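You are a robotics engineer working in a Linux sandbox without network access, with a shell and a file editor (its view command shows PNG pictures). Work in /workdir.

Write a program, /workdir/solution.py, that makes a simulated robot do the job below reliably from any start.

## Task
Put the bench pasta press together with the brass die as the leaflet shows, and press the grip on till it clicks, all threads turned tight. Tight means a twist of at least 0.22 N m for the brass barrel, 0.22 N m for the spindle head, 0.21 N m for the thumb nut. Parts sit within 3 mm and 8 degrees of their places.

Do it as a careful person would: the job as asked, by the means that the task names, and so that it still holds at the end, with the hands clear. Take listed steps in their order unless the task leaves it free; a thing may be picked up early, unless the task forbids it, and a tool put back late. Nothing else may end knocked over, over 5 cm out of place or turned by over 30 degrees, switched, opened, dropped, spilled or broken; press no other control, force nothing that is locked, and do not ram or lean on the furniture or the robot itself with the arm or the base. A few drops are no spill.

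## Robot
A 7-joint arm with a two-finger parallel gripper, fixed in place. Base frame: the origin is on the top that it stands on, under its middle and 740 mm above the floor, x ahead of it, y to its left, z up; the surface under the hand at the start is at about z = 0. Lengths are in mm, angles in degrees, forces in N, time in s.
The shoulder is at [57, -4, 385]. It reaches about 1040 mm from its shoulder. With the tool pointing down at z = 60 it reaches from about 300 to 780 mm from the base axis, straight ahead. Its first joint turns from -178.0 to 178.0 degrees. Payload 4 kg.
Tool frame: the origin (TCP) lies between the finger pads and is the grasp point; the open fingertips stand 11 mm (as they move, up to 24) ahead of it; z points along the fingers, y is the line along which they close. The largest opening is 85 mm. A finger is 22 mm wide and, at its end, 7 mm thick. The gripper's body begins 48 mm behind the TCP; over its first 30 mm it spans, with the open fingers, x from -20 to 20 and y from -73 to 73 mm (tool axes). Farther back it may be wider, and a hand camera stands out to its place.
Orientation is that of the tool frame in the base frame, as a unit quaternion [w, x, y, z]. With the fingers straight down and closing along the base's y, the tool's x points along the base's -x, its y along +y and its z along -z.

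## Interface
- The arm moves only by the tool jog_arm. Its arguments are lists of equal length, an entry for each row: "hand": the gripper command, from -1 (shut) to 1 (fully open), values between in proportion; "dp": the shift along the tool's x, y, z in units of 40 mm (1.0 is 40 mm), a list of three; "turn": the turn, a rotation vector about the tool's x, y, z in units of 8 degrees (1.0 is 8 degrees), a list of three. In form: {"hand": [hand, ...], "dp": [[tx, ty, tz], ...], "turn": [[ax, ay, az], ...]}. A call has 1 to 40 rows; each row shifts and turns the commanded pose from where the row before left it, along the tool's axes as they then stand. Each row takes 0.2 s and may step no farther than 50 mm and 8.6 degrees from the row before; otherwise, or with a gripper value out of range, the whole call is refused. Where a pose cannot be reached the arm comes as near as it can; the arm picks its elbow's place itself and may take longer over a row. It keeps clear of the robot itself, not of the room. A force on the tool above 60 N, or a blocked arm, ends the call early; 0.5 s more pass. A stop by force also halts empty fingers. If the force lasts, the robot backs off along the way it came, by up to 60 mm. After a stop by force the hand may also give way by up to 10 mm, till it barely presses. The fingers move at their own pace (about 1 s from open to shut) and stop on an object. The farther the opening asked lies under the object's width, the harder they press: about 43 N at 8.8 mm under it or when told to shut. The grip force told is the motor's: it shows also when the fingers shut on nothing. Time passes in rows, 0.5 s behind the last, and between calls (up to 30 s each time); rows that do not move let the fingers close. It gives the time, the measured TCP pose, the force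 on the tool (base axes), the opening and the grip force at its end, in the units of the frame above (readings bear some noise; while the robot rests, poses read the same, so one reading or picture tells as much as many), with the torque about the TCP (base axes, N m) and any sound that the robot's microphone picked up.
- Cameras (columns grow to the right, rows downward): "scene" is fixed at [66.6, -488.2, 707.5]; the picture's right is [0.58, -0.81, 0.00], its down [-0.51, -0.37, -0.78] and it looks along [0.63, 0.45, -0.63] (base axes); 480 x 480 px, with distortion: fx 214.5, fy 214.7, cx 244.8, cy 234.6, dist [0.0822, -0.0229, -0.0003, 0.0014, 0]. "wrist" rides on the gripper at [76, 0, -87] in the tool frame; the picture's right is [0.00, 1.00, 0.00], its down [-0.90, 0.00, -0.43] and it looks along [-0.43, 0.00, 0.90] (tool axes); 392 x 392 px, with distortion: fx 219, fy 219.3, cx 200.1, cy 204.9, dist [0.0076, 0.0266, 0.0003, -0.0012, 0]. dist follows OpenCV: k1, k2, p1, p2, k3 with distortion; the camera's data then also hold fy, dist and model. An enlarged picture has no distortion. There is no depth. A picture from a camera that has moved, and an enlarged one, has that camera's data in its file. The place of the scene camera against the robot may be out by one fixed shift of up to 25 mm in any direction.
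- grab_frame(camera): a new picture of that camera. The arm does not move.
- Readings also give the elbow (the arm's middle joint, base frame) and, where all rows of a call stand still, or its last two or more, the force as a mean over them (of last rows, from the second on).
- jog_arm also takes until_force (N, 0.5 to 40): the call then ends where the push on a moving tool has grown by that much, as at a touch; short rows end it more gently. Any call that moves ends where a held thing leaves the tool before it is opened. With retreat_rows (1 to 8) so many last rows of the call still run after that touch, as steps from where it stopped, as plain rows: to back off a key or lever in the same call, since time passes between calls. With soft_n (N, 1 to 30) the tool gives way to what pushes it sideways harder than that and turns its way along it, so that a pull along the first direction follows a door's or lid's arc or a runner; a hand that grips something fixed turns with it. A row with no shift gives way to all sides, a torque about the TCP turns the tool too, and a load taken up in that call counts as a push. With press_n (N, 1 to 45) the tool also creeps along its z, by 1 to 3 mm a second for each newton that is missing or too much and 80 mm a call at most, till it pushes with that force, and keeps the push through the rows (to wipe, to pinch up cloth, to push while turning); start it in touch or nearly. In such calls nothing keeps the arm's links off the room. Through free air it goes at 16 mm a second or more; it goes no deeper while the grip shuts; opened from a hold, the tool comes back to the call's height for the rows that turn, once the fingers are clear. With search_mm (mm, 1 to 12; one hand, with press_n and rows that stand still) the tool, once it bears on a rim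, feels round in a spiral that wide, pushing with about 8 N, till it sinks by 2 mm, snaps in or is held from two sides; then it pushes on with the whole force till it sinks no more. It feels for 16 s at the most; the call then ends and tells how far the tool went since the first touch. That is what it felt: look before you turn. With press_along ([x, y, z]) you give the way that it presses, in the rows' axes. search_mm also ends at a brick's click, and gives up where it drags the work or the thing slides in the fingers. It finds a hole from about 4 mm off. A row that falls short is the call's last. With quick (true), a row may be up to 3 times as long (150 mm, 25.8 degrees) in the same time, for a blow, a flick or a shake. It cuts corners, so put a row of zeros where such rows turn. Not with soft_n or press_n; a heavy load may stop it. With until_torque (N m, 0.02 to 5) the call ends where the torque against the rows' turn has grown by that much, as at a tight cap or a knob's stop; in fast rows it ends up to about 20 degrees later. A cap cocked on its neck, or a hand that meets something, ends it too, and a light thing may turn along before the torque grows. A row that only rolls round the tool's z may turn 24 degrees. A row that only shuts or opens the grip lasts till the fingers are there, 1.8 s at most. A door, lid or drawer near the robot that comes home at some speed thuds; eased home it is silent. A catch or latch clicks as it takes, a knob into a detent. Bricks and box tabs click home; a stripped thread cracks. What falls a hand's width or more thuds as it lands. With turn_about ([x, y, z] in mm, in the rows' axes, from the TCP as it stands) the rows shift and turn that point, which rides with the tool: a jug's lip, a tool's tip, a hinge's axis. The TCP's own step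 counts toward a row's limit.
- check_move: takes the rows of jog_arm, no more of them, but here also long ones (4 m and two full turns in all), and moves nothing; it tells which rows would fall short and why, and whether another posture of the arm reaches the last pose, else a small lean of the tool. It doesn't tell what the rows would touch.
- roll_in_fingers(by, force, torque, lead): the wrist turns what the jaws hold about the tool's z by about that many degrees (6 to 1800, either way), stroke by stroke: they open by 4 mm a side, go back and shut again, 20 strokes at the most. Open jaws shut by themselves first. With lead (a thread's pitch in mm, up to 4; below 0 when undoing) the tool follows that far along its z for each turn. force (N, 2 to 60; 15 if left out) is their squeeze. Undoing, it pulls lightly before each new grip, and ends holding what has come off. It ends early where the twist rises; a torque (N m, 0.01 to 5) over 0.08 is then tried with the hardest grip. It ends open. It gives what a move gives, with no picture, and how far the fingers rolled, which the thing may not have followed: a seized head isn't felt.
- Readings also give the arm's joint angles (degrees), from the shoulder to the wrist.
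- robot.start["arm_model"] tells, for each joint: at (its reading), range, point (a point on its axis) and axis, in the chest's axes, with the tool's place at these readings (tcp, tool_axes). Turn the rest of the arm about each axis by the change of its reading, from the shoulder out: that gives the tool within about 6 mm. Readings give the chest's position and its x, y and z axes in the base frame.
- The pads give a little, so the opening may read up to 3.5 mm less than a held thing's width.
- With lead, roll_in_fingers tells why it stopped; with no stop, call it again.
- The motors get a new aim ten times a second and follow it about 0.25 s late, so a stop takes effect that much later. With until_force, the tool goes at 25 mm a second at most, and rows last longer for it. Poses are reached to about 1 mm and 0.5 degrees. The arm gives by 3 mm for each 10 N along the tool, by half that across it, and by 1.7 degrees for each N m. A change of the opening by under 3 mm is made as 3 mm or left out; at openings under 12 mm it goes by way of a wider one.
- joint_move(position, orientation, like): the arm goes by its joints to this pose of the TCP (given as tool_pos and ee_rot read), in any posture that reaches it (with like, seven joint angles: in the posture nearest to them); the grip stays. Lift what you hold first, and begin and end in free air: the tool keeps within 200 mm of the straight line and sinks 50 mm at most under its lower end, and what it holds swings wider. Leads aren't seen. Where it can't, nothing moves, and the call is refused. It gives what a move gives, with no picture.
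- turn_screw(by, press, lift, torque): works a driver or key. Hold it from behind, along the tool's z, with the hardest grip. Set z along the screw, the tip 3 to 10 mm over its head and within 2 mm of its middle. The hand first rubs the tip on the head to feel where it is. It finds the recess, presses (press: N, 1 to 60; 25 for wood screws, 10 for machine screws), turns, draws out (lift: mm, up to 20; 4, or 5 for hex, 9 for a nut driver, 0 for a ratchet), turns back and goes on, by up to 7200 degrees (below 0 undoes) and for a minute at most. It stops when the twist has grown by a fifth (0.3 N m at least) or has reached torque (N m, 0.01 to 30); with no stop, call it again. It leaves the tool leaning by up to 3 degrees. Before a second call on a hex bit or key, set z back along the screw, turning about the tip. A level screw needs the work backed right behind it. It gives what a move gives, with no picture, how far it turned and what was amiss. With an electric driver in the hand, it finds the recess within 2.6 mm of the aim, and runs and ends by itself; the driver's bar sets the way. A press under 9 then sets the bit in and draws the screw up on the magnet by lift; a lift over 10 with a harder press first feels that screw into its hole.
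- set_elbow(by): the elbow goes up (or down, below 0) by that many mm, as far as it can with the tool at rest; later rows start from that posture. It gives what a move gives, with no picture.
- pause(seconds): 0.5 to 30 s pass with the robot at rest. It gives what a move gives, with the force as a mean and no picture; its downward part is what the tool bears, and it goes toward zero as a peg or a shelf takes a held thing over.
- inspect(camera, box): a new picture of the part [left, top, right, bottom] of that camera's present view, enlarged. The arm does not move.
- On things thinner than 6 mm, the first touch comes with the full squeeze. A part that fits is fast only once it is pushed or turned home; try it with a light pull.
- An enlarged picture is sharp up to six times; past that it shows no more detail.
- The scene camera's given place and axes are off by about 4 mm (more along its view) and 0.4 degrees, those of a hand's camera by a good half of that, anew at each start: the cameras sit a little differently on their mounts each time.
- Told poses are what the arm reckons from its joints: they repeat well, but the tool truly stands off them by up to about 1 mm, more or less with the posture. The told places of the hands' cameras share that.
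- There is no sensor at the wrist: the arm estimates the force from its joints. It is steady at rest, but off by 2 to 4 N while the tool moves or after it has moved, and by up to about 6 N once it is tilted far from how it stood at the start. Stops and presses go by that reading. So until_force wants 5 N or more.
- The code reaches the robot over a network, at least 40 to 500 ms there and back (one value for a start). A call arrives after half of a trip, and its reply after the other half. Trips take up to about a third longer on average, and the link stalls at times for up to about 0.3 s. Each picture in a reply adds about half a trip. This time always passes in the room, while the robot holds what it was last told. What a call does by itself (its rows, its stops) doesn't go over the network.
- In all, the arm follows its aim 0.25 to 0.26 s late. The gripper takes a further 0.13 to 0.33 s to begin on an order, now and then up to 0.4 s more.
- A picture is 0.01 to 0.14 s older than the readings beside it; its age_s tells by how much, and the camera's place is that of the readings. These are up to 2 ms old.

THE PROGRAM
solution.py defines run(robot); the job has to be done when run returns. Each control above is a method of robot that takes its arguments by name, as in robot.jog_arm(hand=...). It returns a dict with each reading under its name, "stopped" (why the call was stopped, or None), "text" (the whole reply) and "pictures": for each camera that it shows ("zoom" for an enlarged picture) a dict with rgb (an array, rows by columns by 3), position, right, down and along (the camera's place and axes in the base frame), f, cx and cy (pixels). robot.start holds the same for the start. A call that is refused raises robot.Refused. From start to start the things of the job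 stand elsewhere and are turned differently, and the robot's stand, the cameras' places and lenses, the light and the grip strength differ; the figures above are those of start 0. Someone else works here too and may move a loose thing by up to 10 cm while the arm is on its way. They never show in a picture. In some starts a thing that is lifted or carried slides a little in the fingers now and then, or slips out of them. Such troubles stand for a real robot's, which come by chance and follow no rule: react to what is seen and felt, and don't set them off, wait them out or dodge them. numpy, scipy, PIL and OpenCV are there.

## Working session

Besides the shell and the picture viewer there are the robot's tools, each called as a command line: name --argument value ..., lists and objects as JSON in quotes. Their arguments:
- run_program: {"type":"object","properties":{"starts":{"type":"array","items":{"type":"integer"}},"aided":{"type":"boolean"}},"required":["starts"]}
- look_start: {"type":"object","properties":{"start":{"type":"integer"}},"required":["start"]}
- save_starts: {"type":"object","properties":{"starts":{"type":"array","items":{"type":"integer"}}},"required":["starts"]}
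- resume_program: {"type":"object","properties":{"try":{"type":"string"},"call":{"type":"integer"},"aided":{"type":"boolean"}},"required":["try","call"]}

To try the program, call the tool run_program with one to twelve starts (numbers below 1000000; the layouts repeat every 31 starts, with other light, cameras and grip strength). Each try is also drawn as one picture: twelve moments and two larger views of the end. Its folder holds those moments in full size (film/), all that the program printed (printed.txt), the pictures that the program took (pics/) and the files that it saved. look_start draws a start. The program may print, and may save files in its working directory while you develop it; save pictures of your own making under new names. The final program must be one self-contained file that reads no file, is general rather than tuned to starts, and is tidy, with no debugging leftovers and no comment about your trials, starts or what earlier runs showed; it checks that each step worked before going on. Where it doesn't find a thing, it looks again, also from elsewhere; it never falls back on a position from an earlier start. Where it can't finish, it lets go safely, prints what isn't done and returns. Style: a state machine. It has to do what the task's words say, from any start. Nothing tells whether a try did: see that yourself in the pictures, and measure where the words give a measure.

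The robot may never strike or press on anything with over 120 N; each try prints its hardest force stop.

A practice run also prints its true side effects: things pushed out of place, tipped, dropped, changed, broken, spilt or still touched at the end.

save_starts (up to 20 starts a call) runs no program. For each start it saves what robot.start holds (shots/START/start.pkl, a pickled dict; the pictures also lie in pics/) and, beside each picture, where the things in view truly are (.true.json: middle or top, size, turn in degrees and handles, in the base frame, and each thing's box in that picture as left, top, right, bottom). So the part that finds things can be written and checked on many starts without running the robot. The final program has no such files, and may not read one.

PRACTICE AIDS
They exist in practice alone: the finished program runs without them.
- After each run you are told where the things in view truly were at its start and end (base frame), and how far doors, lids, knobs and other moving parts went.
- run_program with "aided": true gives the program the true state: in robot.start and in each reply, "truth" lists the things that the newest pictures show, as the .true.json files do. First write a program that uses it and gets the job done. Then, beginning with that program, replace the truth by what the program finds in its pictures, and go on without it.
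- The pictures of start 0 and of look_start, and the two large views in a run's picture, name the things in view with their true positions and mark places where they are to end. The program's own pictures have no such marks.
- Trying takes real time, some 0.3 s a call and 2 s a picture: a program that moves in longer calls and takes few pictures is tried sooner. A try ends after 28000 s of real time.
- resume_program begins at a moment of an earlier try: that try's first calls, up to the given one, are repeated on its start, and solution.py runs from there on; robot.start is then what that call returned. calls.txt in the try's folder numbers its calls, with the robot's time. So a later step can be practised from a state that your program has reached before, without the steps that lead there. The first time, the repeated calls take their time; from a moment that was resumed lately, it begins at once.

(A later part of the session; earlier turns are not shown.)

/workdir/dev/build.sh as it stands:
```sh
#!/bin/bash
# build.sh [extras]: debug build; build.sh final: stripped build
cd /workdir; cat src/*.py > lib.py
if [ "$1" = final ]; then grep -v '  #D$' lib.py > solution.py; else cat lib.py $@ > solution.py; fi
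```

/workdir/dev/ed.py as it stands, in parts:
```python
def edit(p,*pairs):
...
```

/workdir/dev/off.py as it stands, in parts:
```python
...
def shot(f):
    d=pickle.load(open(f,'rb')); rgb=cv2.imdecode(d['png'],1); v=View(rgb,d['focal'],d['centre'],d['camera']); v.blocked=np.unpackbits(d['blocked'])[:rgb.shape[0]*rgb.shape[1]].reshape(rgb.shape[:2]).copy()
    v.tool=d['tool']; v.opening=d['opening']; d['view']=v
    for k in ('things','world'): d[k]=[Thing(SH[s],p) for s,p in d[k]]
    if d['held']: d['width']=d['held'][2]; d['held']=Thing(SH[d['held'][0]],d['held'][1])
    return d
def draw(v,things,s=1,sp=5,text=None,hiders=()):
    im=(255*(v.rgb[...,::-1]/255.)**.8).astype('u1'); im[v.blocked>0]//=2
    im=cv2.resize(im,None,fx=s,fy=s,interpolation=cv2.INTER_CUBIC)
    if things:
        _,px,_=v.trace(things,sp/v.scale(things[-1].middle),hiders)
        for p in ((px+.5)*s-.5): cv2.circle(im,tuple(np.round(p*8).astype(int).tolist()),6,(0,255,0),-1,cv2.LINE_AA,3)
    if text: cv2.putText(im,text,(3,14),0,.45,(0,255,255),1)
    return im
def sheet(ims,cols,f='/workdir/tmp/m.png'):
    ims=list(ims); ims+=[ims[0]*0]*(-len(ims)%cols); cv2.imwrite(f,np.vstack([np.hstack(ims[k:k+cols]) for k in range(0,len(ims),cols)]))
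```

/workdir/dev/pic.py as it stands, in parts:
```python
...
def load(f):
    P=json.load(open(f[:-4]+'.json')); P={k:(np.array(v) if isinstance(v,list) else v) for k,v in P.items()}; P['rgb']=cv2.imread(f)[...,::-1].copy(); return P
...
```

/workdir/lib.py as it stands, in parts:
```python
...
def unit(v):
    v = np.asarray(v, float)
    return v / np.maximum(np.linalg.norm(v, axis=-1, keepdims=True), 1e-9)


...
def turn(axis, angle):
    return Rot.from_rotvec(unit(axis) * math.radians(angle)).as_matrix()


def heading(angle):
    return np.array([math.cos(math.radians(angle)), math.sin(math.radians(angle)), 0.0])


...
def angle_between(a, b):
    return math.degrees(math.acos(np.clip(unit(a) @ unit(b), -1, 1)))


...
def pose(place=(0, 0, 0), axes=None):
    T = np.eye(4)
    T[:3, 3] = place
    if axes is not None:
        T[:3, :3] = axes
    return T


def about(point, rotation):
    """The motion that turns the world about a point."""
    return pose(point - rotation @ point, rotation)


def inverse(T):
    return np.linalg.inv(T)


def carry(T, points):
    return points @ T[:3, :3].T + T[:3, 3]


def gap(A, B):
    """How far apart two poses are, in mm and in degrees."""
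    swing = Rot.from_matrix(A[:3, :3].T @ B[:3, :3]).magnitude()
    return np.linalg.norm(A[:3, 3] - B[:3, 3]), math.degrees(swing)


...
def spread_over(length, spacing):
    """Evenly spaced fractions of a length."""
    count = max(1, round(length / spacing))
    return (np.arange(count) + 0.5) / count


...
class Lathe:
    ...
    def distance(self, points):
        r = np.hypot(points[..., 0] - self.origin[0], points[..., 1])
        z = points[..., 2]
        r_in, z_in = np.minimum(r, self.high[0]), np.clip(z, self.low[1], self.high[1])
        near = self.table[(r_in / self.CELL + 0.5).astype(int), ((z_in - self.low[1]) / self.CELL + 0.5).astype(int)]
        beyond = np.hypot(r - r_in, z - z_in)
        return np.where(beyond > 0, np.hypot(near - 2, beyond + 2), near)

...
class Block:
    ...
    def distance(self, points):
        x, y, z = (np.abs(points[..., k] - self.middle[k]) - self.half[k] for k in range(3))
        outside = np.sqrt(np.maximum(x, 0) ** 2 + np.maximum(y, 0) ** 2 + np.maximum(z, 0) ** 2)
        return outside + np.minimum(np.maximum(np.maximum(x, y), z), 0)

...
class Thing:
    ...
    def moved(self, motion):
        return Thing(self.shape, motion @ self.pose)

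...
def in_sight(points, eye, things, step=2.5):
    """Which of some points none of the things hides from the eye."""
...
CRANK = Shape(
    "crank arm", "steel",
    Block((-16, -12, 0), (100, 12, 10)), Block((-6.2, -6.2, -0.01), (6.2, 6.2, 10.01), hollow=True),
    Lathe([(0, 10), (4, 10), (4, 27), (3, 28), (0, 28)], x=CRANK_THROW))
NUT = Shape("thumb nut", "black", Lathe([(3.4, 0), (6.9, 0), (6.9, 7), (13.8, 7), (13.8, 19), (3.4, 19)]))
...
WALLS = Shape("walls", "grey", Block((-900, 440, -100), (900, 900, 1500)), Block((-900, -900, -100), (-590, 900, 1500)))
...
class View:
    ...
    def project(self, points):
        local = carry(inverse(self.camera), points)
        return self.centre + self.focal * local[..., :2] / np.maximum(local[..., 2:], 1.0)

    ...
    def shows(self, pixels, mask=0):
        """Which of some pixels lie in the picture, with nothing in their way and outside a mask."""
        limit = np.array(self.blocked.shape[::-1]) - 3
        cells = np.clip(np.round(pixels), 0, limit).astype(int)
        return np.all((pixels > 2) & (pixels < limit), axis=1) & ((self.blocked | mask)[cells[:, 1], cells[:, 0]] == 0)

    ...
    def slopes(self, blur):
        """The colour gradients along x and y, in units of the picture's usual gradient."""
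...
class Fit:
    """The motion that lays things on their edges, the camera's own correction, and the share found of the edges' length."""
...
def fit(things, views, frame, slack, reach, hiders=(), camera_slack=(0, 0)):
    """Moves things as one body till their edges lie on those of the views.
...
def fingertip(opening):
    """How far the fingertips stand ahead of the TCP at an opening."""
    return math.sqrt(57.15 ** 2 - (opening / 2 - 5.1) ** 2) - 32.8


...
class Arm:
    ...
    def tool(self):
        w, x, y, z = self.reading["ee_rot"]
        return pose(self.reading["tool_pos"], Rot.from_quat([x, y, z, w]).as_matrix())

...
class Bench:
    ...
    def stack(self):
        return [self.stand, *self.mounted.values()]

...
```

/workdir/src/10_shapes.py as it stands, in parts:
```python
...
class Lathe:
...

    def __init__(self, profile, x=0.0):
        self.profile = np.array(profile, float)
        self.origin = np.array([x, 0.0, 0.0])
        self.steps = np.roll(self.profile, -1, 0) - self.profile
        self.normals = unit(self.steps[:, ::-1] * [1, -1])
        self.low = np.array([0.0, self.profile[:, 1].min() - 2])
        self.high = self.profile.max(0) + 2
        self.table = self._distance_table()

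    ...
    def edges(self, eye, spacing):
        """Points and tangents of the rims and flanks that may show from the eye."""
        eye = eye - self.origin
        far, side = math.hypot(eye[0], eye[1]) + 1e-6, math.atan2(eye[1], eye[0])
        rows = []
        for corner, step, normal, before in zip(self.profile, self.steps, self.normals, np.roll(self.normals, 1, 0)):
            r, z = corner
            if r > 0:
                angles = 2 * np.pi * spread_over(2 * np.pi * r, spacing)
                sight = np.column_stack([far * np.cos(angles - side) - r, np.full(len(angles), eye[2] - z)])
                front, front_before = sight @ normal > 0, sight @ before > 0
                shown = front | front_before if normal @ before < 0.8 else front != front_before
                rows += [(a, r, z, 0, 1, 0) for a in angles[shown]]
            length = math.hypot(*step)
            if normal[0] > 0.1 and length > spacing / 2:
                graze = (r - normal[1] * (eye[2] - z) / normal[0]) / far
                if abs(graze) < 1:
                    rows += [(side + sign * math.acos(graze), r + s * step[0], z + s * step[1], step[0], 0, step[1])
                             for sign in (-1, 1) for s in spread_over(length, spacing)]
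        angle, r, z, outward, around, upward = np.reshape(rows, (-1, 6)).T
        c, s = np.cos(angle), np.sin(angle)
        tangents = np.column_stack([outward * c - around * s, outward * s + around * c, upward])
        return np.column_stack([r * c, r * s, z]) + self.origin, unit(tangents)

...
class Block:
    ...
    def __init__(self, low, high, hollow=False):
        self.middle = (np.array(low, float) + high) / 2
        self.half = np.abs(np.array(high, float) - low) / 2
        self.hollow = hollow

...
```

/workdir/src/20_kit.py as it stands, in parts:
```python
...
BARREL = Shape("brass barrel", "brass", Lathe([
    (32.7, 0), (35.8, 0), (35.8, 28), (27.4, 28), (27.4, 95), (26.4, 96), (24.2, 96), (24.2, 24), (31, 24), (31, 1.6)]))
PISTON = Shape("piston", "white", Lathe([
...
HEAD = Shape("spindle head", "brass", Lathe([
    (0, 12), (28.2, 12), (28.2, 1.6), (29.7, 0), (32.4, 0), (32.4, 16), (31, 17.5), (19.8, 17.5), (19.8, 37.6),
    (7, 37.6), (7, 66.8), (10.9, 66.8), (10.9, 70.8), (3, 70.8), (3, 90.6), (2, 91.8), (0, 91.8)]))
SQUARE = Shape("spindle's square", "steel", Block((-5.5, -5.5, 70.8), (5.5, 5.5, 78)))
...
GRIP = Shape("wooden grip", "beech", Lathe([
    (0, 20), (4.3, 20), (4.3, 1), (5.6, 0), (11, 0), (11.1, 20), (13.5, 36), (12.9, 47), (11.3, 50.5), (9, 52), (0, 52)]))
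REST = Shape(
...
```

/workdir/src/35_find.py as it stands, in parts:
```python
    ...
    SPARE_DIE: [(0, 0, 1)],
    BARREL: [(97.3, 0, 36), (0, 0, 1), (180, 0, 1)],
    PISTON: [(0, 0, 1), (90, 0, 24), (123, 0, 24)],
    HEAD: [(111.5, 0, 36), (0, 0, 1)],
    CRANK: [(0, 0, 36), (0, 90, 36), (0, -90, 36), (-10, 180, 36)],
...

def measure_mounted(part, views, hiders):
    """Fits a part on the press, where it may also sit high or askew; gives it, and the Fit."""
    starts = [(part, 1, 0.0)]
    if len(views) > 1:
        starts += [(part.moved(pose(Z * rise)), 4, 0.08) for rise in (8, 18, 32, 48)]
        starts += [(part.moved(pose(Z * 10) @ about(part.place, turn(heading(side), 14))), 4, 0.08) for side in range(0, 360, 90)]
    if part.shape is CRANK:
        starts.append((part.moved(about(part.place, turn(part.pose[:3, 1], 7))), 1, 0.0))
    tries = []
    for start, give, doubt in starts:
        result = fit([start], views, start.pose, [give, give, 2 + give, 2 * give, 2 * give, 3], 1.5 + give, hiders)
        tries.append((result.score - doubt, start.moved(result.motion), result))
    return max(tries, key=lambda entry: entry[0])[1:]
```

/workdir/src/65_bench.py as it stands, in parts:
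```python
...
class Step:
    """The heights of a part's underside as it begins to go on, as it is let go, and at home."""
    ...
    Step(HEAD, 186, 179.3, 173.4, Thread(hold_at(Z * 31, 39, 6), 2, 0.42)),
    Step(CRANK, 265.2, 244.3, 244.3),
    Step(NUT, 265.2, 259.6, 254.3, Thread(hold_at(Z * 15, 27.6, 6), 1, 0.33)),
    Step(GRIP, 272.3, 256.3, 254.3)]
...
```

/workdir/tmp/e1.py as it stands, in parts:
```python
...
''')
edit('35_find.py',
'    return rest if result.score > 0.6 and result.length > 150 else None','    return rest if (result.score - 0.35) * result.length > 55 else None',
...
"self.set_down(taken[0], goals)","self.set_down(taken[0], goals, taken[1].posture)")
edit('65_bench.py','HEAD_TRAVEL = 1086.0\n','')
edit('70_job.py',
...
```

View /workdir/tmp/m.png

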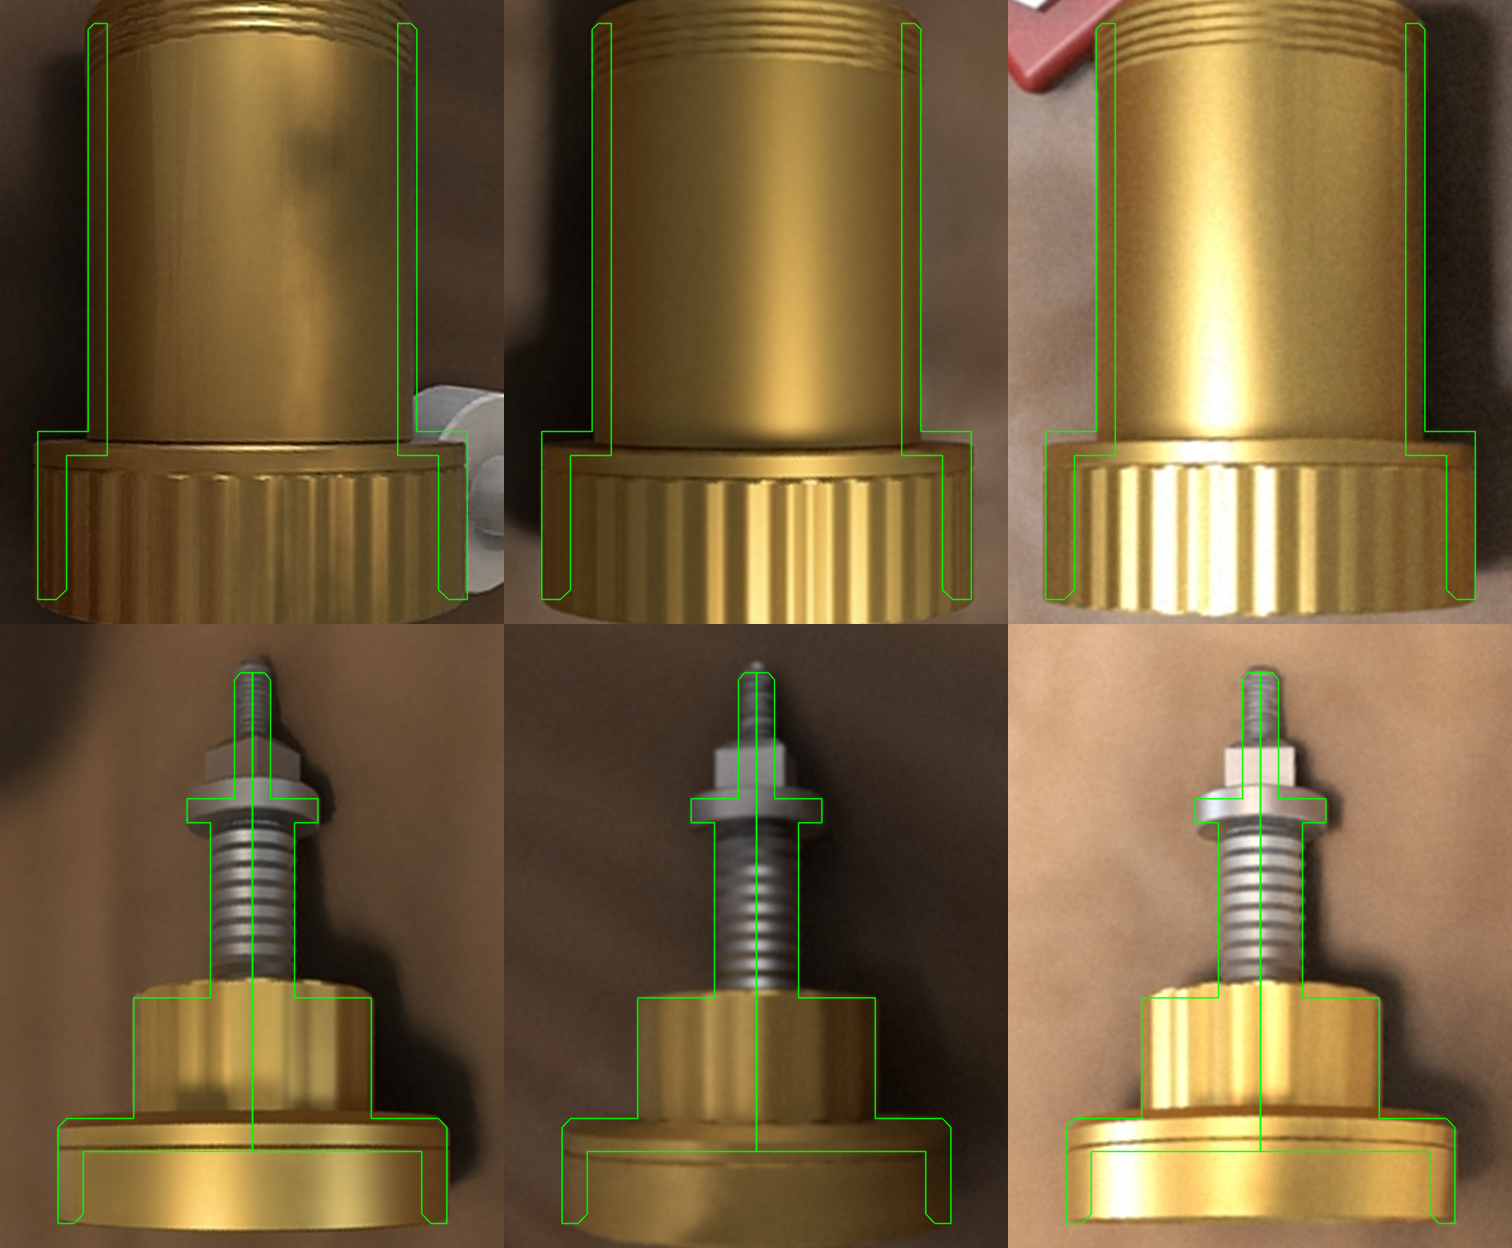

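```bash
cd /workdir; cat > dev/tomo.py <<'E'
import sys; sys.path.insert(0,'/workdir/dev')
from off import *
def pictures(name):
    out=[]
    for f in sorted(glob.glob('/workdir/data/b*/*/dbg/*.pkl')):
        if f.split('_')[-1][:-4] not in('confirm','refine','held','check'): continue
        d=pickle.load(open(f,'rb'))
        if d['things'][0][0]==name: out.append(f)
    return out
def tomo(shape,limit=70):
    L=shape.solids[0]; res=.25; rs=np.arange(0,L.high[0]+1,res); zs=np.arange(L.low[1]-1,L.high[1]+2,res)
    R,Zz=np.meshgrid(rs,zs); P=np.stack([R,0*R,Zz],-1); D=L.distance(P); m=np.abs(D)<2.6
    # nearest surface point, pushed out
    dense=np.vstack([c+np.outer(np.linspace(0,1,int(np.hypot(*s)/.5)+2),s)+n*.3 for c,s,n in zip(L.profile,L.steps,L.normals) if not(c[0]==0 and s[0]==0)])
    g=np.column_stack([R[m],Zz[m]]); from scipy.spatial import cKDTree; near=cKDTree(dense).query(g)[1]
    S=np.zeros(len(g)); N=np.zeros(len(g)); fs=pictures(shape.name); fs=fs[::max(1,len(fs)//limit)]; used=0; sc=[]
    for f in fs:
        d=shot(f); v=d['view']; t=d['things'][0]; hid=[w for w in d['world'] if w.shape not in(shape,WALLS)]
        r=fit([t],[v],pose(t.middle),[1,1,1,1,1,1],1.5,hid); t=t.moved(r.motion); sc.append(r.score)
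        if r.score<.5: continue
        used+=1; dx,dy=v.slopes(1.0)
        for a in range(0,360,15):
            h=heading(a); W=lambda q:carry(t.pose,np.outer(q[:,0],h)+np.outer(q[:,1],Z))
            vis=in_sight(W(dense),v.eye,[t]+hid)[near]; p=W(g); px=v.project(p); vis&=v.shows(px)
            al=unit(v.project(p+.1*t.pose[:3,:3]@heading(a+90))-px); nx,ny=al[:,1:],-al[:,:1]
            at=px[:,None].astype('f4'); gx,gy=(cv2.remap(q,at,None,cv2.INTER_LINEAR)[:,0] for q in(dx,dy))
            ac=np.linalg.norm(gx*nx+gy*ny,axis=1); S+=vis*ac/(ac+8); N+=vis
    M=np.zeros(R.shape); M[m]=S/(N+20); k=3
    im=cv2.applyColorMap(np.clip(cv2.resize(M,None,fx=k,fy=k,interpolation=cv2.INTER_CUBIC)/M.max()*255,0,255).astype('u1'),cv2.COLORMAP_INFERNO)
    cv2.polylines(im,[np.round((((L.profile-[0,zs[0]])/res+.5)*k-.5)*8).astype(np.int32)],True,(0,255,0),1,cv2.LINE_AA,3)
    from scipy.ndimage import maximum_filter
    pk=np.argwhere((M==maximum_filter(M,5))&(M>.45*M.max()))
    print(shape.name,used,len(fs),'mean score %.3f'%np.mean(sc),' '.join(f'({rs[j]:.2f},{zs[i]:.2f}):{M[i,j]:.2f}' for i,j in pk))
    return im[::-1]
if __name__=='__main__':
    ims=[tomo(getattr(lib,n)) for n in sys.argv[1:]]; H=max(i.shape[0] for i in ims)
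    cv2.imwrite('/workdir/tmp/m.png',np.hstack([np.pad(i,[(H-i.shape[0],0),(0,8),(0,0)]) for i in ims]))
E
time python dev/tomo.py BARREL HEAD GRIP PISTON
```

```text
brass barrel 129 131 mean score 0.707 (32.75,0.00):0.47 (35.50,0.00):0.54 (31.00,1.50):0.49 (36.25,12.75):0.26 (36.25,14.25):0.26 (31.25,22.00):0.29 (24.00,22.50):0.49 (35.75,23.00):0.41 (25.00,23.25):0.48 (23.50,25.00):0.38 (23.00,26.00):0.36 (35.75,26.00):0.50 (27.00,26.50):0.43 (27.50,28.25):0.44 (27.75,87.75):0.39 (27.75,89.75):0.34 (27.75,90.75):0.34 (26.25,91.00):0.32 (24.00,96.25):0.58 (26.75,96.25):0.51 (24.75,97.50):0.49
spindle head 135 138 mean score 0.718 (29.50,0.25):0.45 (32.50,0.25):0.52 (28.25,1.50):0.42 (33.00,11.75):0.43 (33.00,12.75):0.43 (19.50,15.00):0.29 (22.75,15.00):0.29 (32.75,15.50):0.54 (17.50,16.75):0.28 (19.75,17.50):0.40 (30.75,17.50):0.58 (22.50,18.25):0.32 (20.50,32.00):0.28 (7.00,37.75):0.59 (16.25,37.75):0.31 (19.50,37.75):0.56 (14.25,38.00):0.32 (7.25,39.00):0.58 (7.25,42.25):0.45 (7.50,43.50):0.39 (7.25,45.25):0.42 (6.75,46.75):0.38 (7.25,48.25):0.41 (6.75,49.75):0.37 (4.50,50.25):0.30 (7.25,51.25):0.40 (4.50,51.75):0.28 (6.75,52.75):0.36 (4.50,53.25):0.29 (7.25,54.25):0.39 (6.75,55.75):0.35 (4.50,56.25):0.31 (7.25,57.25):0.37 (5.25,58.00):0.32 (6.25,59.00):0.34 (7.00,60.50):0.37 (6.50,62.00):0.33 (4.75,62.75):0.36 (7.25,63.50):0.43 (6.00,64.25):0.42 (5.50,65.50):0.39 (11.25,66.50):0.48 (6.50,67.50):0.33 (4.25,68.25):0.35 (1.50,70.00):0.35 (3.00,70.00):0.35 (6.25,70.75):0.37 (10.75,70.75):0.57 (1.50,71.00):0.34 (1.50,72.00):0.34 (3.00,73.25):0.35 (1.75,73.50):0.34 (2.00,77.75):0.32 (5.50,78.50):0.36 (4.25,80.25):0.42 (3.25,81.00):0.43 (2.00,81.75):0.34 (3.25,84.50):0.40 (5.25,85.00):0.27 (3.00,85.50):0.41 (2.25,90.25):0.43 (3.00,91.75):0.47 (2.00,93.00):0.57
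wooden grip 61 61 mean score 0.888 (5.50,0.00):0.49 (11.00,0.00):0.56 (4.00,1.00):0.44 (1.75,3.75):0.30 (11.25,19.50):0.39 (11.25,20.25):0.36 (12.00,49.75):0.38
piston 87 88 mean score 0.789 (23.50,2.00):0.60 (23.50,18.75):0.65 (9.00,20.00):0.38 (9.00,41.25):0.46 (8.25,42.00):0.45
real	0m57.146s
user	0m57.138s
sys	0m0.342s
```

View /workdir/tmp/m.png

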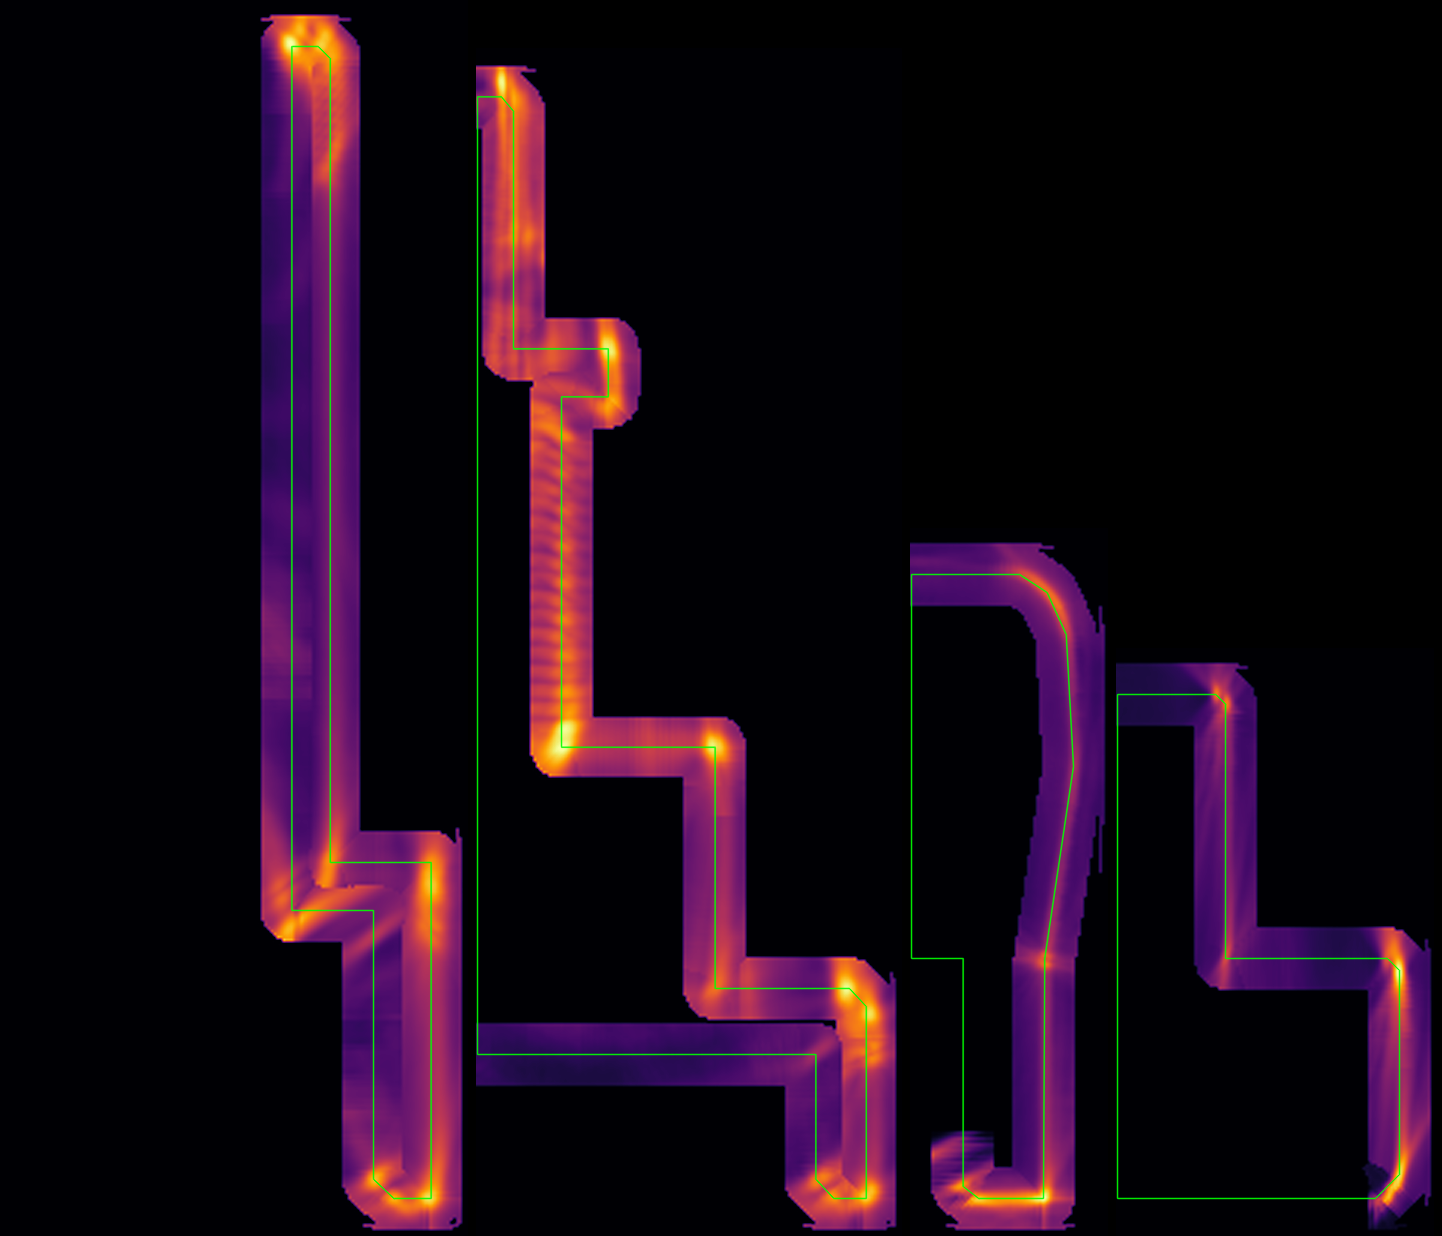

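```bash
cd /workdir; cat dev/ed.py; cat > tmp/e.py <<'E'
import sys; sys.path.insert(0,'dev')
from ed import edit
edit('src/10_shapes.py',
'''    def __init__(self, profile, x=0.0):
        self.profile = np.array(profile, float)
''','''    def __init__(self, profile, x=0.0, groove=None):
        self.profile, self.groove = np.array(profile, float), groove
''',
'''        angle, r, z, outward, around, upward = np''','''        if self.groove:
            r, z = self.groove
            angles = 2 * np.pi * spread_over(2 * np.pi * r, spacing)
            rows += [(a, r, z + 0.4 * (-1) ** k, 0, 1, 0) for k, a in enumerate(angles) if far * math.cos(a - side) > 1.2 * r]
        angle, r, z, outward, around, upward = np''')
edit('src/20_kit.py',
'''    (32.7, 0), (35.8, 0), (35.8, 28), (27.4, 28), (27.4, 95), (26.4, 96), (24.2, 96), (24.2, 24), (31, 24), (31, 1.6)]))''',
'''    (32.7, 0), (35.7, 0), (35.8, 26), (27.2, 26), (27.4, 96), (24.2, 96), (24.2, 22), (31, 22), (31, 1.6)], groove=(35.8, 22.2)))''',
'''(32.4, 0), (32.4, 16), (31, 17.5), (19.8, 17.5), (19.8, 37.6),
    (7, 37.6), (7, 66.8), (10.9, 66.8), (10.9, 70.8), (3, 70.8), (3, 90.6), (2, 91.8), (0, 91.8)]))''',
'''(32.5, 0), (32.6, 15.6), (30.7, 17.6), (19.8, 17.6), (19.7, 37.7),
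    (7, 37.7), (7, 66.7), (10.9, 66.7), (10.9, 70.8), (3, 70.8), (3, 92.4), (2, 93.6), (0, 93.6)], groove=(32.6, 12.1)))''',
'''(4.3, 1), (5.6, 0), (11, 0), (11.1, 20), (13.5, 36), (12.9, 47), (11.3, 50.5), (9, 52), (0, 52)]))''',
'''(4.3, 1), (5.5, 0), (11, 0), (11.1, 20), (13.5, 36), (12.9, 47), (11.3, 50.5), (9, 52), (0, 52)],
    groove=(11.1, 19.9)))''')
E
python tmp/e.py; dev/build.sh; python dev/tomo.py BARREL HEAD GRIP DIE NUT | cut -c1-700
```

```text
def edit(p,*pairs):
    p='/workdir/src/'+p; s=open(p).read()
    for a,b in zip(pairs[::2],pairs[1::2]):
        if isinstance(a,tuple):
            i=s.index(a[0]); j=s.index(a[1],i); s=s[:i]+b+s[j:]
        else:
            assert s.count(a)==1,(s.count(a),a); s=s.replace(a,b)
    open(p,'w').write(s)
brass barrel 129 131 mean score 0.707 (32.75,0.00):0.47 (35.50,0.00):0.54 (31.00,1.50):0.49 (36.25,12.75):0.26 (36.25,14.25):0.26 (31.25,22.00):0.29 (24.00,22.50):0.49 (35.75,23.00):0.41 (25.00,23.25):0.48 (23.50,25.00):0.38 (23.00,26.00):0.36 (35.75,26.00):0.50 (27.00,26.50):0.43 (27.50,28.25):0.44 (27.75,87.75):0.39 (27.75,89.75):0.34 (27.75,90.75):0.34 (26.25,91.00):0.32 (24.00,96.25):0.58 (26.75,96.25):0.51 (24.75,97.50):0.49
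spindle head 135 138 mean score 0.718 (29.50,0.25):0.45 (32.50,0.25):0.52 (28.25,1.50):0.42 (33.00,11.75):0.43 (33.00,12.75):0.43 (19.50,15.00):0.29 (22.75,15.00):0.29 (32.75,15.50):0.54 (17.50,16.75):0.28 (19.75,17.50):0.40 (30.75,17.50):0.58 (22.50,18.25):0.32 (20.50,32.00):0.28 (7.00,37.75):0.59 (16.25,37.75):0.31 (19.50,37.75):0.56 (14.25,38.00):0.32 (7.25,39.00):0.58 (7.25,42.25):0.45 (7.50,43.50):0.39 (7.25,45.25):0.42 (6.75,46.75):0.38 (7.25,48.25):0.41 (6.75,49.75):0.37 (4.50,50.25):0.30 (7.25,51.25):0.40 (4.50,51.75):0.28 (6.75,52.75):0.36 (4.50,53.25):0.29 (7.25,54.25):0.39 (6.75,55.75):0.35 (4.50,56.25):0.31 (7.25,57.25):0.37 (5.25,58.00):0.32 (6.25,59.00):0.34 (7.00,60.50):0.37 (
wooden grip 61 61 mean score 0.888 (5.50,0.00):0.49 (11.00,0.00):0.56 (4.00,1.00):0.44 (1.75,3.75):0.30 (11.25,19.50):0.39 (11.25,20.25):0.36 (12.00,49.75):0.38
brass die 101 102 mean score 0.915 (20.75,0.25):0.31 (22.50,2.00):0.33 (26.50,6.25):0.55 (26.50,17.00):0.64 (6.50,18.00):0.39 (9.50,18.00):0.34 (14.50,18.00):0.38 (17.50,18.00):0.35 (25.50,18.00):0.65
thumb nut 118 118 mean score 0.836 (4.25,-0.75):0.35 (3.25,0.25):0.39 (6.75,0.25):0.30 (6.50,1.25):0.27 (3.75,4.75):0.24 (7.00,6.75):0.30 (13.75,7.00):0.43 (6.00,7.75):0.24 (5.75,8.50):0.24 (4.00,9.75):0.24 (2.25,12.25):0.24 (3.50,18.75):0.50 (13.75,19.00):0.52Traceback (most recent call last):
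  File "/workdir/tmp/e.py", line 3, in <module>
    edit('src/10_shapes.py',
    ~~~~^^^^^^^^^^^^^^^^^^^^
    '''    def __init__(self, profile, x=0.0):
    ^^^^^^^^^^^^^^^^^^^^^^^^^^^^^^^^^^^^^^^^^^
    ...<7 lines>...
                rows += [(a, r, z + 0.4 * (-1) ** k, 0, 1, 0) for k, a in enumerate(angles) if far * math.cos(a - side) > 1.2 * r]
                ^^^^^^^^^^^^^^^^^^^^^^^^^^^^^^^^^^^^^^^^^^^^^^^^^^^^^^^^^^^^^^^^^^^^^^^^^^^^^^^^^^^^^^^^^^^^^^^^^^^^^^^^^^^^^^^^^^
            angle, r, z, outward, around, upward = np''')
            ^^^^^^^^^^^^^^^^^^^^^^^^^^^^^^^^^^^^^^^^^^^^^
  File "/workdir/dev/ed.py", line 2, in edit
    p='/workdir/src/'+p; s=open(p).read()
                           ~~~~^^^
FileNotFoundError: [Errno 2] No such file or directory: '/workdir/src/src/10_shapes.py'
```

View /workdir/tmp/m.png

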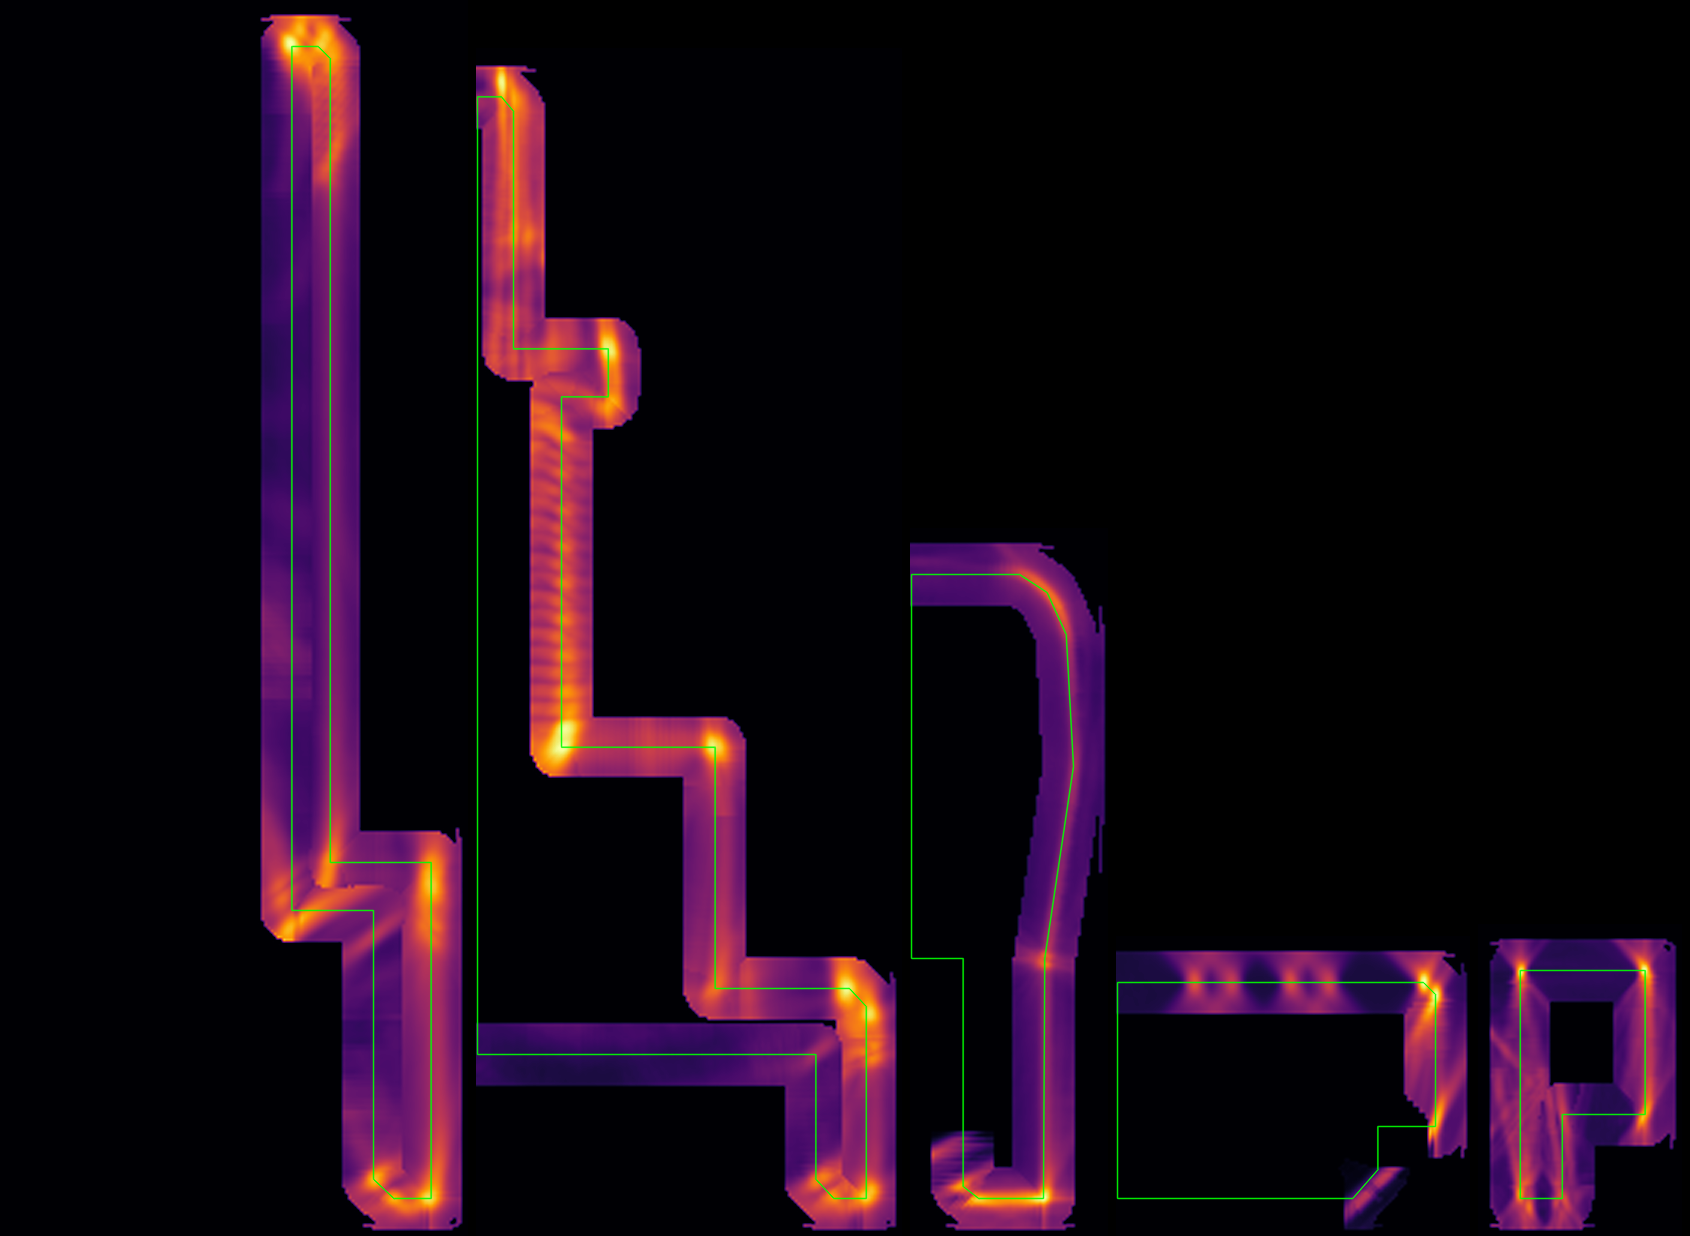

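```bash
cd /workdir; sed -i "s#'src/#'#" tmp/e.py; python tmp/e.py; dev/build.sh; python dev/tomo.py BARREL HEAD GRIP | cut -c1-600
```

```text
brass barrel 129 131 mean score 0.777 (32.50,0.00):0.47 (35.75,0.00):0.56 (31.00,1.50):0.51 (35.75,21.75):0.42 (31.25,22.00):0.29 (24.00,22.25):0.50 (36.00,22.75):0.43 (23.25,25.00):0.38 (23.00,26.00):0.36 (35.75,26.00):0.55 (27.25,26.50):0.46 (27.50,86.00):0.40 (26.00,87.50):0.29 (26.00,88.50):0.30 (28.00,89.25):0.34 (28.00,90.25):0.35 (28.00,91.25):0.34 (26.00,91.75):0.34 (24.25,95.75):0.61 (27.25,96.25):0.57
spindle head 137 138 mean score 0.736 (29.75,0.00):0.46 (32.25,0.25):0.55 (28.75,1.75):0.43 (32.75,11.75):0.43 (33.00,13.00):0.45 (22.50,15.25):0.30 (32.75,15.50):0.54 (30.75,17.50):0.58 (20.00,17.75):0.40 (22.25,18.50):0.32 (20.50,32.25):0.29 (20.25,33.25):0.29 (7.00,37.75):0.59 (16.25,37.75):0.31 (19.50,37.75):0.56 (14.25,38.00):0.32 (7.25,39.25):0.58 (7.25,42.25):0.45 (7.25,45.25):0.41 (6.75,46.75):0.38 (7.25,48.25):0.41 (6.75,50.00):0.36 (4.50,50.25):0.30 (7.25,51.50):0.40 (6.75,53.00):0.36 (4.50,53.25):0.29 (7.25,54.50):0.38 (5.00,55.25):0.29 (6.75,56.00):0.35 (4.50,56.50):0.31 (7.25,57.5
wooden grip 61 61 mean score 0.843 (5.50,0.00):0.50 (11.00,0.00):0.56 (4.00,1.00):0.44 (1.75,3.50):0.30 (11.25,19.50):0.40 (11.00,20.25):0.37 (12.25,49.25):0.38
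```

```bash
cd /workdir; cat > tmp/e.py <<'E'
import sys; sys.path.insert(0,'dev')
from ed import edit
edit('35_find.py','(97.3, 0, 36)','(96.9, 0, 36)','(111.5, 0, 36)','(111.1, 0, 36)',
'''def measure_mounted(''','''def measure_between_pads(part, view, pads, hiders):
    """Fits a held part, which may have slid or swivelled between the pads; gives it, and the Fit.

    The less of the part shows, the more it is trusted to be where it was.
    """
    def attempt(slide, swivel, give):
        start = part.moved(about(pads[:3, 3], turn(pads[:3, 1], swivel)) @ pose(part.axis * slide))
        result = fit([start], [view], pads, [give, min(give, 0.7), give, 1, min(2 * give, 4), min(give, 1.5)], max(give, 1), hiders)
        seen = start.moved(result.motion)
        far, wide = gap(pads, seen.pose @ inverse(part.pose) @ pads)
        shown = min(1.0, result.length / (8 * part.shape.radius))
        return (result.score - 0.4) * shown - 0.015 * far - 0.04 * math.log1p(wide / 4), seen, result

    tries = [attempt(0, swivel, give) for swivel, give in ((0, 0.3), (0, 2), (0, 5), (-12, 3), (12, 3))]
    for swivels in ((0, -14, 14, -28, 28), (-42, 42, -56, 56, -70, 70, -84, 84)):
        if max(tries, key=lambda entry: entry[0])[2].score < 0.55:
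            tries += [attempt(slide, swivel, 4) for slide in (0, -9, 9, -18, 18) for swivel in swivels]
    measure_between_pads.tries=[round(t[2].score,2) for t in tries[:5]],len(tries)  #D
    return max(tries, key=lambda entry: entry[0])[1:]


def measure_mounted(''')
edit('65_bench.py','Step(CRANK, 265.2,','Step(CRANK, 267,','Step(NUT, 265.2,','Step(NUT, 267,')
E
python tmp/e.py; dev/build.sh; cat > dev/t_held.py <<'E'
import sys; sys.path.insert(0,'/workdir/dev')
from off import *
import os
from multiprocessing import Pool
def one(d):
    out=[]; prior=None
    for f in sorted(glob.glob(d+'/*_held.pkl')+glob.glob(d+'/*_ck_TAKE.pkl')):
        if 'TAKE' in f: prior=None; continue
        s=shot(f); v=s['view']; h=prior or s['held']; part=h.moved(v.tool); pads=v.tool@pose(Z*(fingertip(s['width'])-8)); t0=time.time()
        seen,r=measure_between_pads(part,v,pads,[w for w in s['world'] if w.shape is not WALLS])
        far,wide=gap(pads,seen.pose@inverse(part.pose)@pads); prior=seen.moved(inverse(v.tool))
        old=s['things'][0]; tag=d.split('/')[-2][-7:]+' '+os.path.basename(f)[:3]
        out.append((tag,part.shape.name,r.score,r.length/part.shape.radius,far,wide,measure_between_pads.tries,np.linalg.norm(old.place-seen.place),angle_between(old.axis,seen.axis),time.time()-t0,draw(v,[seen],text=tag+' %.2f %.1f %.1f'%(r.score,far,wide),hiders=[w for w in s['world'] if w.shape is not WALLS])))
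    return out
R=sum(Pool(2).map(one,sorted(glob.glob('/workdir/data/b*/*/dbg'))),[])
for n in {r[1] for r in R}:
    a=np.array([r[2:6] for r in R if r[1]==n]); np.set_printoptions(precision=2); print(n,len(a),'score',np.percentile(a[:,0],[0,10,50]),'len/r',np.percentile(a[:,1],[0,10,50]),'far',np.percentile(a[:,2],[50,90]),'wide',np.percentile(a[:,3],[50,90]))
odd=[r for r in R if r[4]>3.5 or r[5]>3 or r[2]<.5 or r[7]>3.5]
for r in odd: print(r[0],r[1],'%.2f %.1f far %.1f wide %.1f'%r[2:6],r[6],'vs old %.1f %.1f t %.1f'%r[7:10])
sheet([cv2.resize(r[-1],(320,320),interpolation=cv2.INTER_AREA) for r in odd if r[5]>3 or r[2]<.5][:20],5)
E
python dev/t_held.py
```

```text
crank arm 31 score [0.82 0.83 0.9 ] len/r [3.7  4.01 5.6 ] far [0.74 1.46] wide [0.49 1.77]
brass barrel 54 score [0.6  0.67 0.74] len/r [5.12 7.58 9.91] far [0.85 2.22] wide [0.36 1.26]
spindle head 59 score [0.55 0.62 0.77] len/r [5.06 6.22 9.83] far [0.8  2.34] wide [0.37 1.25]
brass die 37 score [0.8  0.89 0.97] len/r [8.49 8.68 9.76] far [0.5  0.87] wide [0.17 0.32]
piston 34 score [0.6  0.7  0.82] len/r [ 3.99  4.44 10.75] far [0.42 0.84] wide [0.3  0.53]
wooden grip 26 score [0.6  0.64 0.81] len/r [2.55 3.26 5.59] far [0.81 2.13] wide [0.73 3.5 ]
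thumb nut 22 score [0.74 0.76 0.86] len/r [6.17 6.19 6.48] far [0.53 1.21] wide [0.3  0.71]
start31 105 brass barrel 0.60 5.4 far 0.7 wide 1.1 ([0.6, 0.65, 0.66, 0.66, 0.25], 5) vs old 11.2 6.7 t 0.3
start31 115 brass barrel 0.67 5.1 far 0.9 wide 0.4 ([0.66, 0.67, 0.69, 0.68, 0.28], 5) vs old 11.3 6.0 t 0.2
start31 226 spindle head 0.77 11.9 far 1.8 wide 4.8 ([0.47, 0.77, 0.77, 0.77, 0.47], 5) vs old 0.6 0.7 t 0.3
start31 368 spindle head 0.85 6.6 far 5.2 wide 1.7 ([0.53, 0.84, 0.85, 0.47, 0.5], 5) vs old 0.3 0.0 t 0.2
start31 376 spindle head 0.84 7.7 far 5.6 wide 2.7 ([0.53, 0.84, 0.83, 0.51, 0.46], 5) vs old 0.6 0.2 t 0.2
start33 527 wooden grip 0.80 3.9 far 0.9 wide 4.1 ([0.74, 0.8, 0.8, 0.79, 0.8], 5) vs old 0.5 1.4 t 0.2
start34 074 brass barrel 0.86 17.1 far 2.1 wide 8.5 ([0.34, 0.86, 0.86, 0.37, 0.86], 5) vs old 0.1 0.1 t 0.3
start34 102 brass barrel 0.73 8.2 far 0.4 wide 1.1 ([0.73, 0.73, 0.73, 0.73, 0.73], 5) vs old 5.1 0.3 t 0.2
start34 107 brass barrel 0.77 8.2 far 0.4 wide 0.8 ([0.77, 0.76, 0.76, 0.76, 0.75], 5) vs old 3.7 1.2 t 0.2
start34 220 spindle head 0.73 6.2 far 0.6 wide 0.7 ([0.71, 0.73, 0.73, 0.58, 0.7], 5) vs old 3.9 3.6 t 0.3
start37 268 crank arm 0.91 6.0 far 3.2 wide 3.1 ([0.85, 0.91, 0.91, 0.91, 0.91], 5) vs old 0.0 0.0 t 0.1
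start39 072 brass barrel 0.75 8.0 far 12.0 wide 92.2 ([0.01, 0.13, 0.22, 0.2, 0.23], 70) vs old 103.3 82.9 t 4.0
start39 077 brass barrel 0.90 13.9 far 11.4 wide 62.3 ([0.0, 0.01, 0.13, 0.19, 0.12], 70) vs old 1.4 0.1 t 5.1
start39 347 wooden grip 0.63 5.4 far 1.8 wide 7.2 ([0.58, 0.63, 0.72, 0.62, 0.73], 5) vs old 5.0 7.4 t 0.2
start39 350 wooden grip 0.65 5.2 far 1.5 wide 2.9 ([0.57, 0.65, 0.64, 0.64, 0.74], 5) vs old 11.2 13.6 t 0.2
start40 097 brass barrel 0.64 8.2 far 1.4 wide 1.3 ([0.6, 0.64, 0.63, 0.63, 0.63], 5) vs old 5.4 2.3 t 0.3
start40 378 wooden grip 0.66 8.3 far 1.3 wide 1.1 ([0.66, 0.61, 0.48, 0.64, 0.53], 5) vs old 4.4 6.3 t 0.2
start40 384 wooden grip 0.75 7.1 far 3.2 wide 6.4 ([0.42, 0.74, 0.74, 0.75, 0.74], 5) vs old 4.4 6.2 t 0.2
start40 389 wooden grip 0.69 6.8 far 1.4 wide 2.2 ([0.65, 0.69, 0.68, 0.69, 0.68], 5) vs old 5.6 5.4 t 0.2
start41 267 crank arm 0.83 5.8 far 0.5 wide 3.2 ([0.83, 0.84, 0.84, 0.85, 0.84], 5) vs old 1.0 0.7 t 0.2
start42 155 brass barrel 0.70 7.8 far 0.6 wide 0.4 ([0.69, 0.7, 0.7, 0.69, 0.69], 5) vs old 5.9 3.3 t 0.2
start42 158 brass barrel 0.70 7.8 far 0.6 wide 0.9 ([0.7, 0.69, 0.69, 0.69, 0.69], 5) vs old 6.9 4.1 t 0.2
start42 418 thumb nut 0.77 6.4 far 8.8 wide 0.2 ([0.09, 0.77, 0.77, 0.5, 0.77], 5) vs old 0.0 0.0 t 0.1
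start49 188 spindle head 0.66 11.7 far 7.7 wide 23.6 ([0.11, 0.26, 0.65, 0.66, 0.17], 5) vs old 0.2 0.8 t 0.2
```

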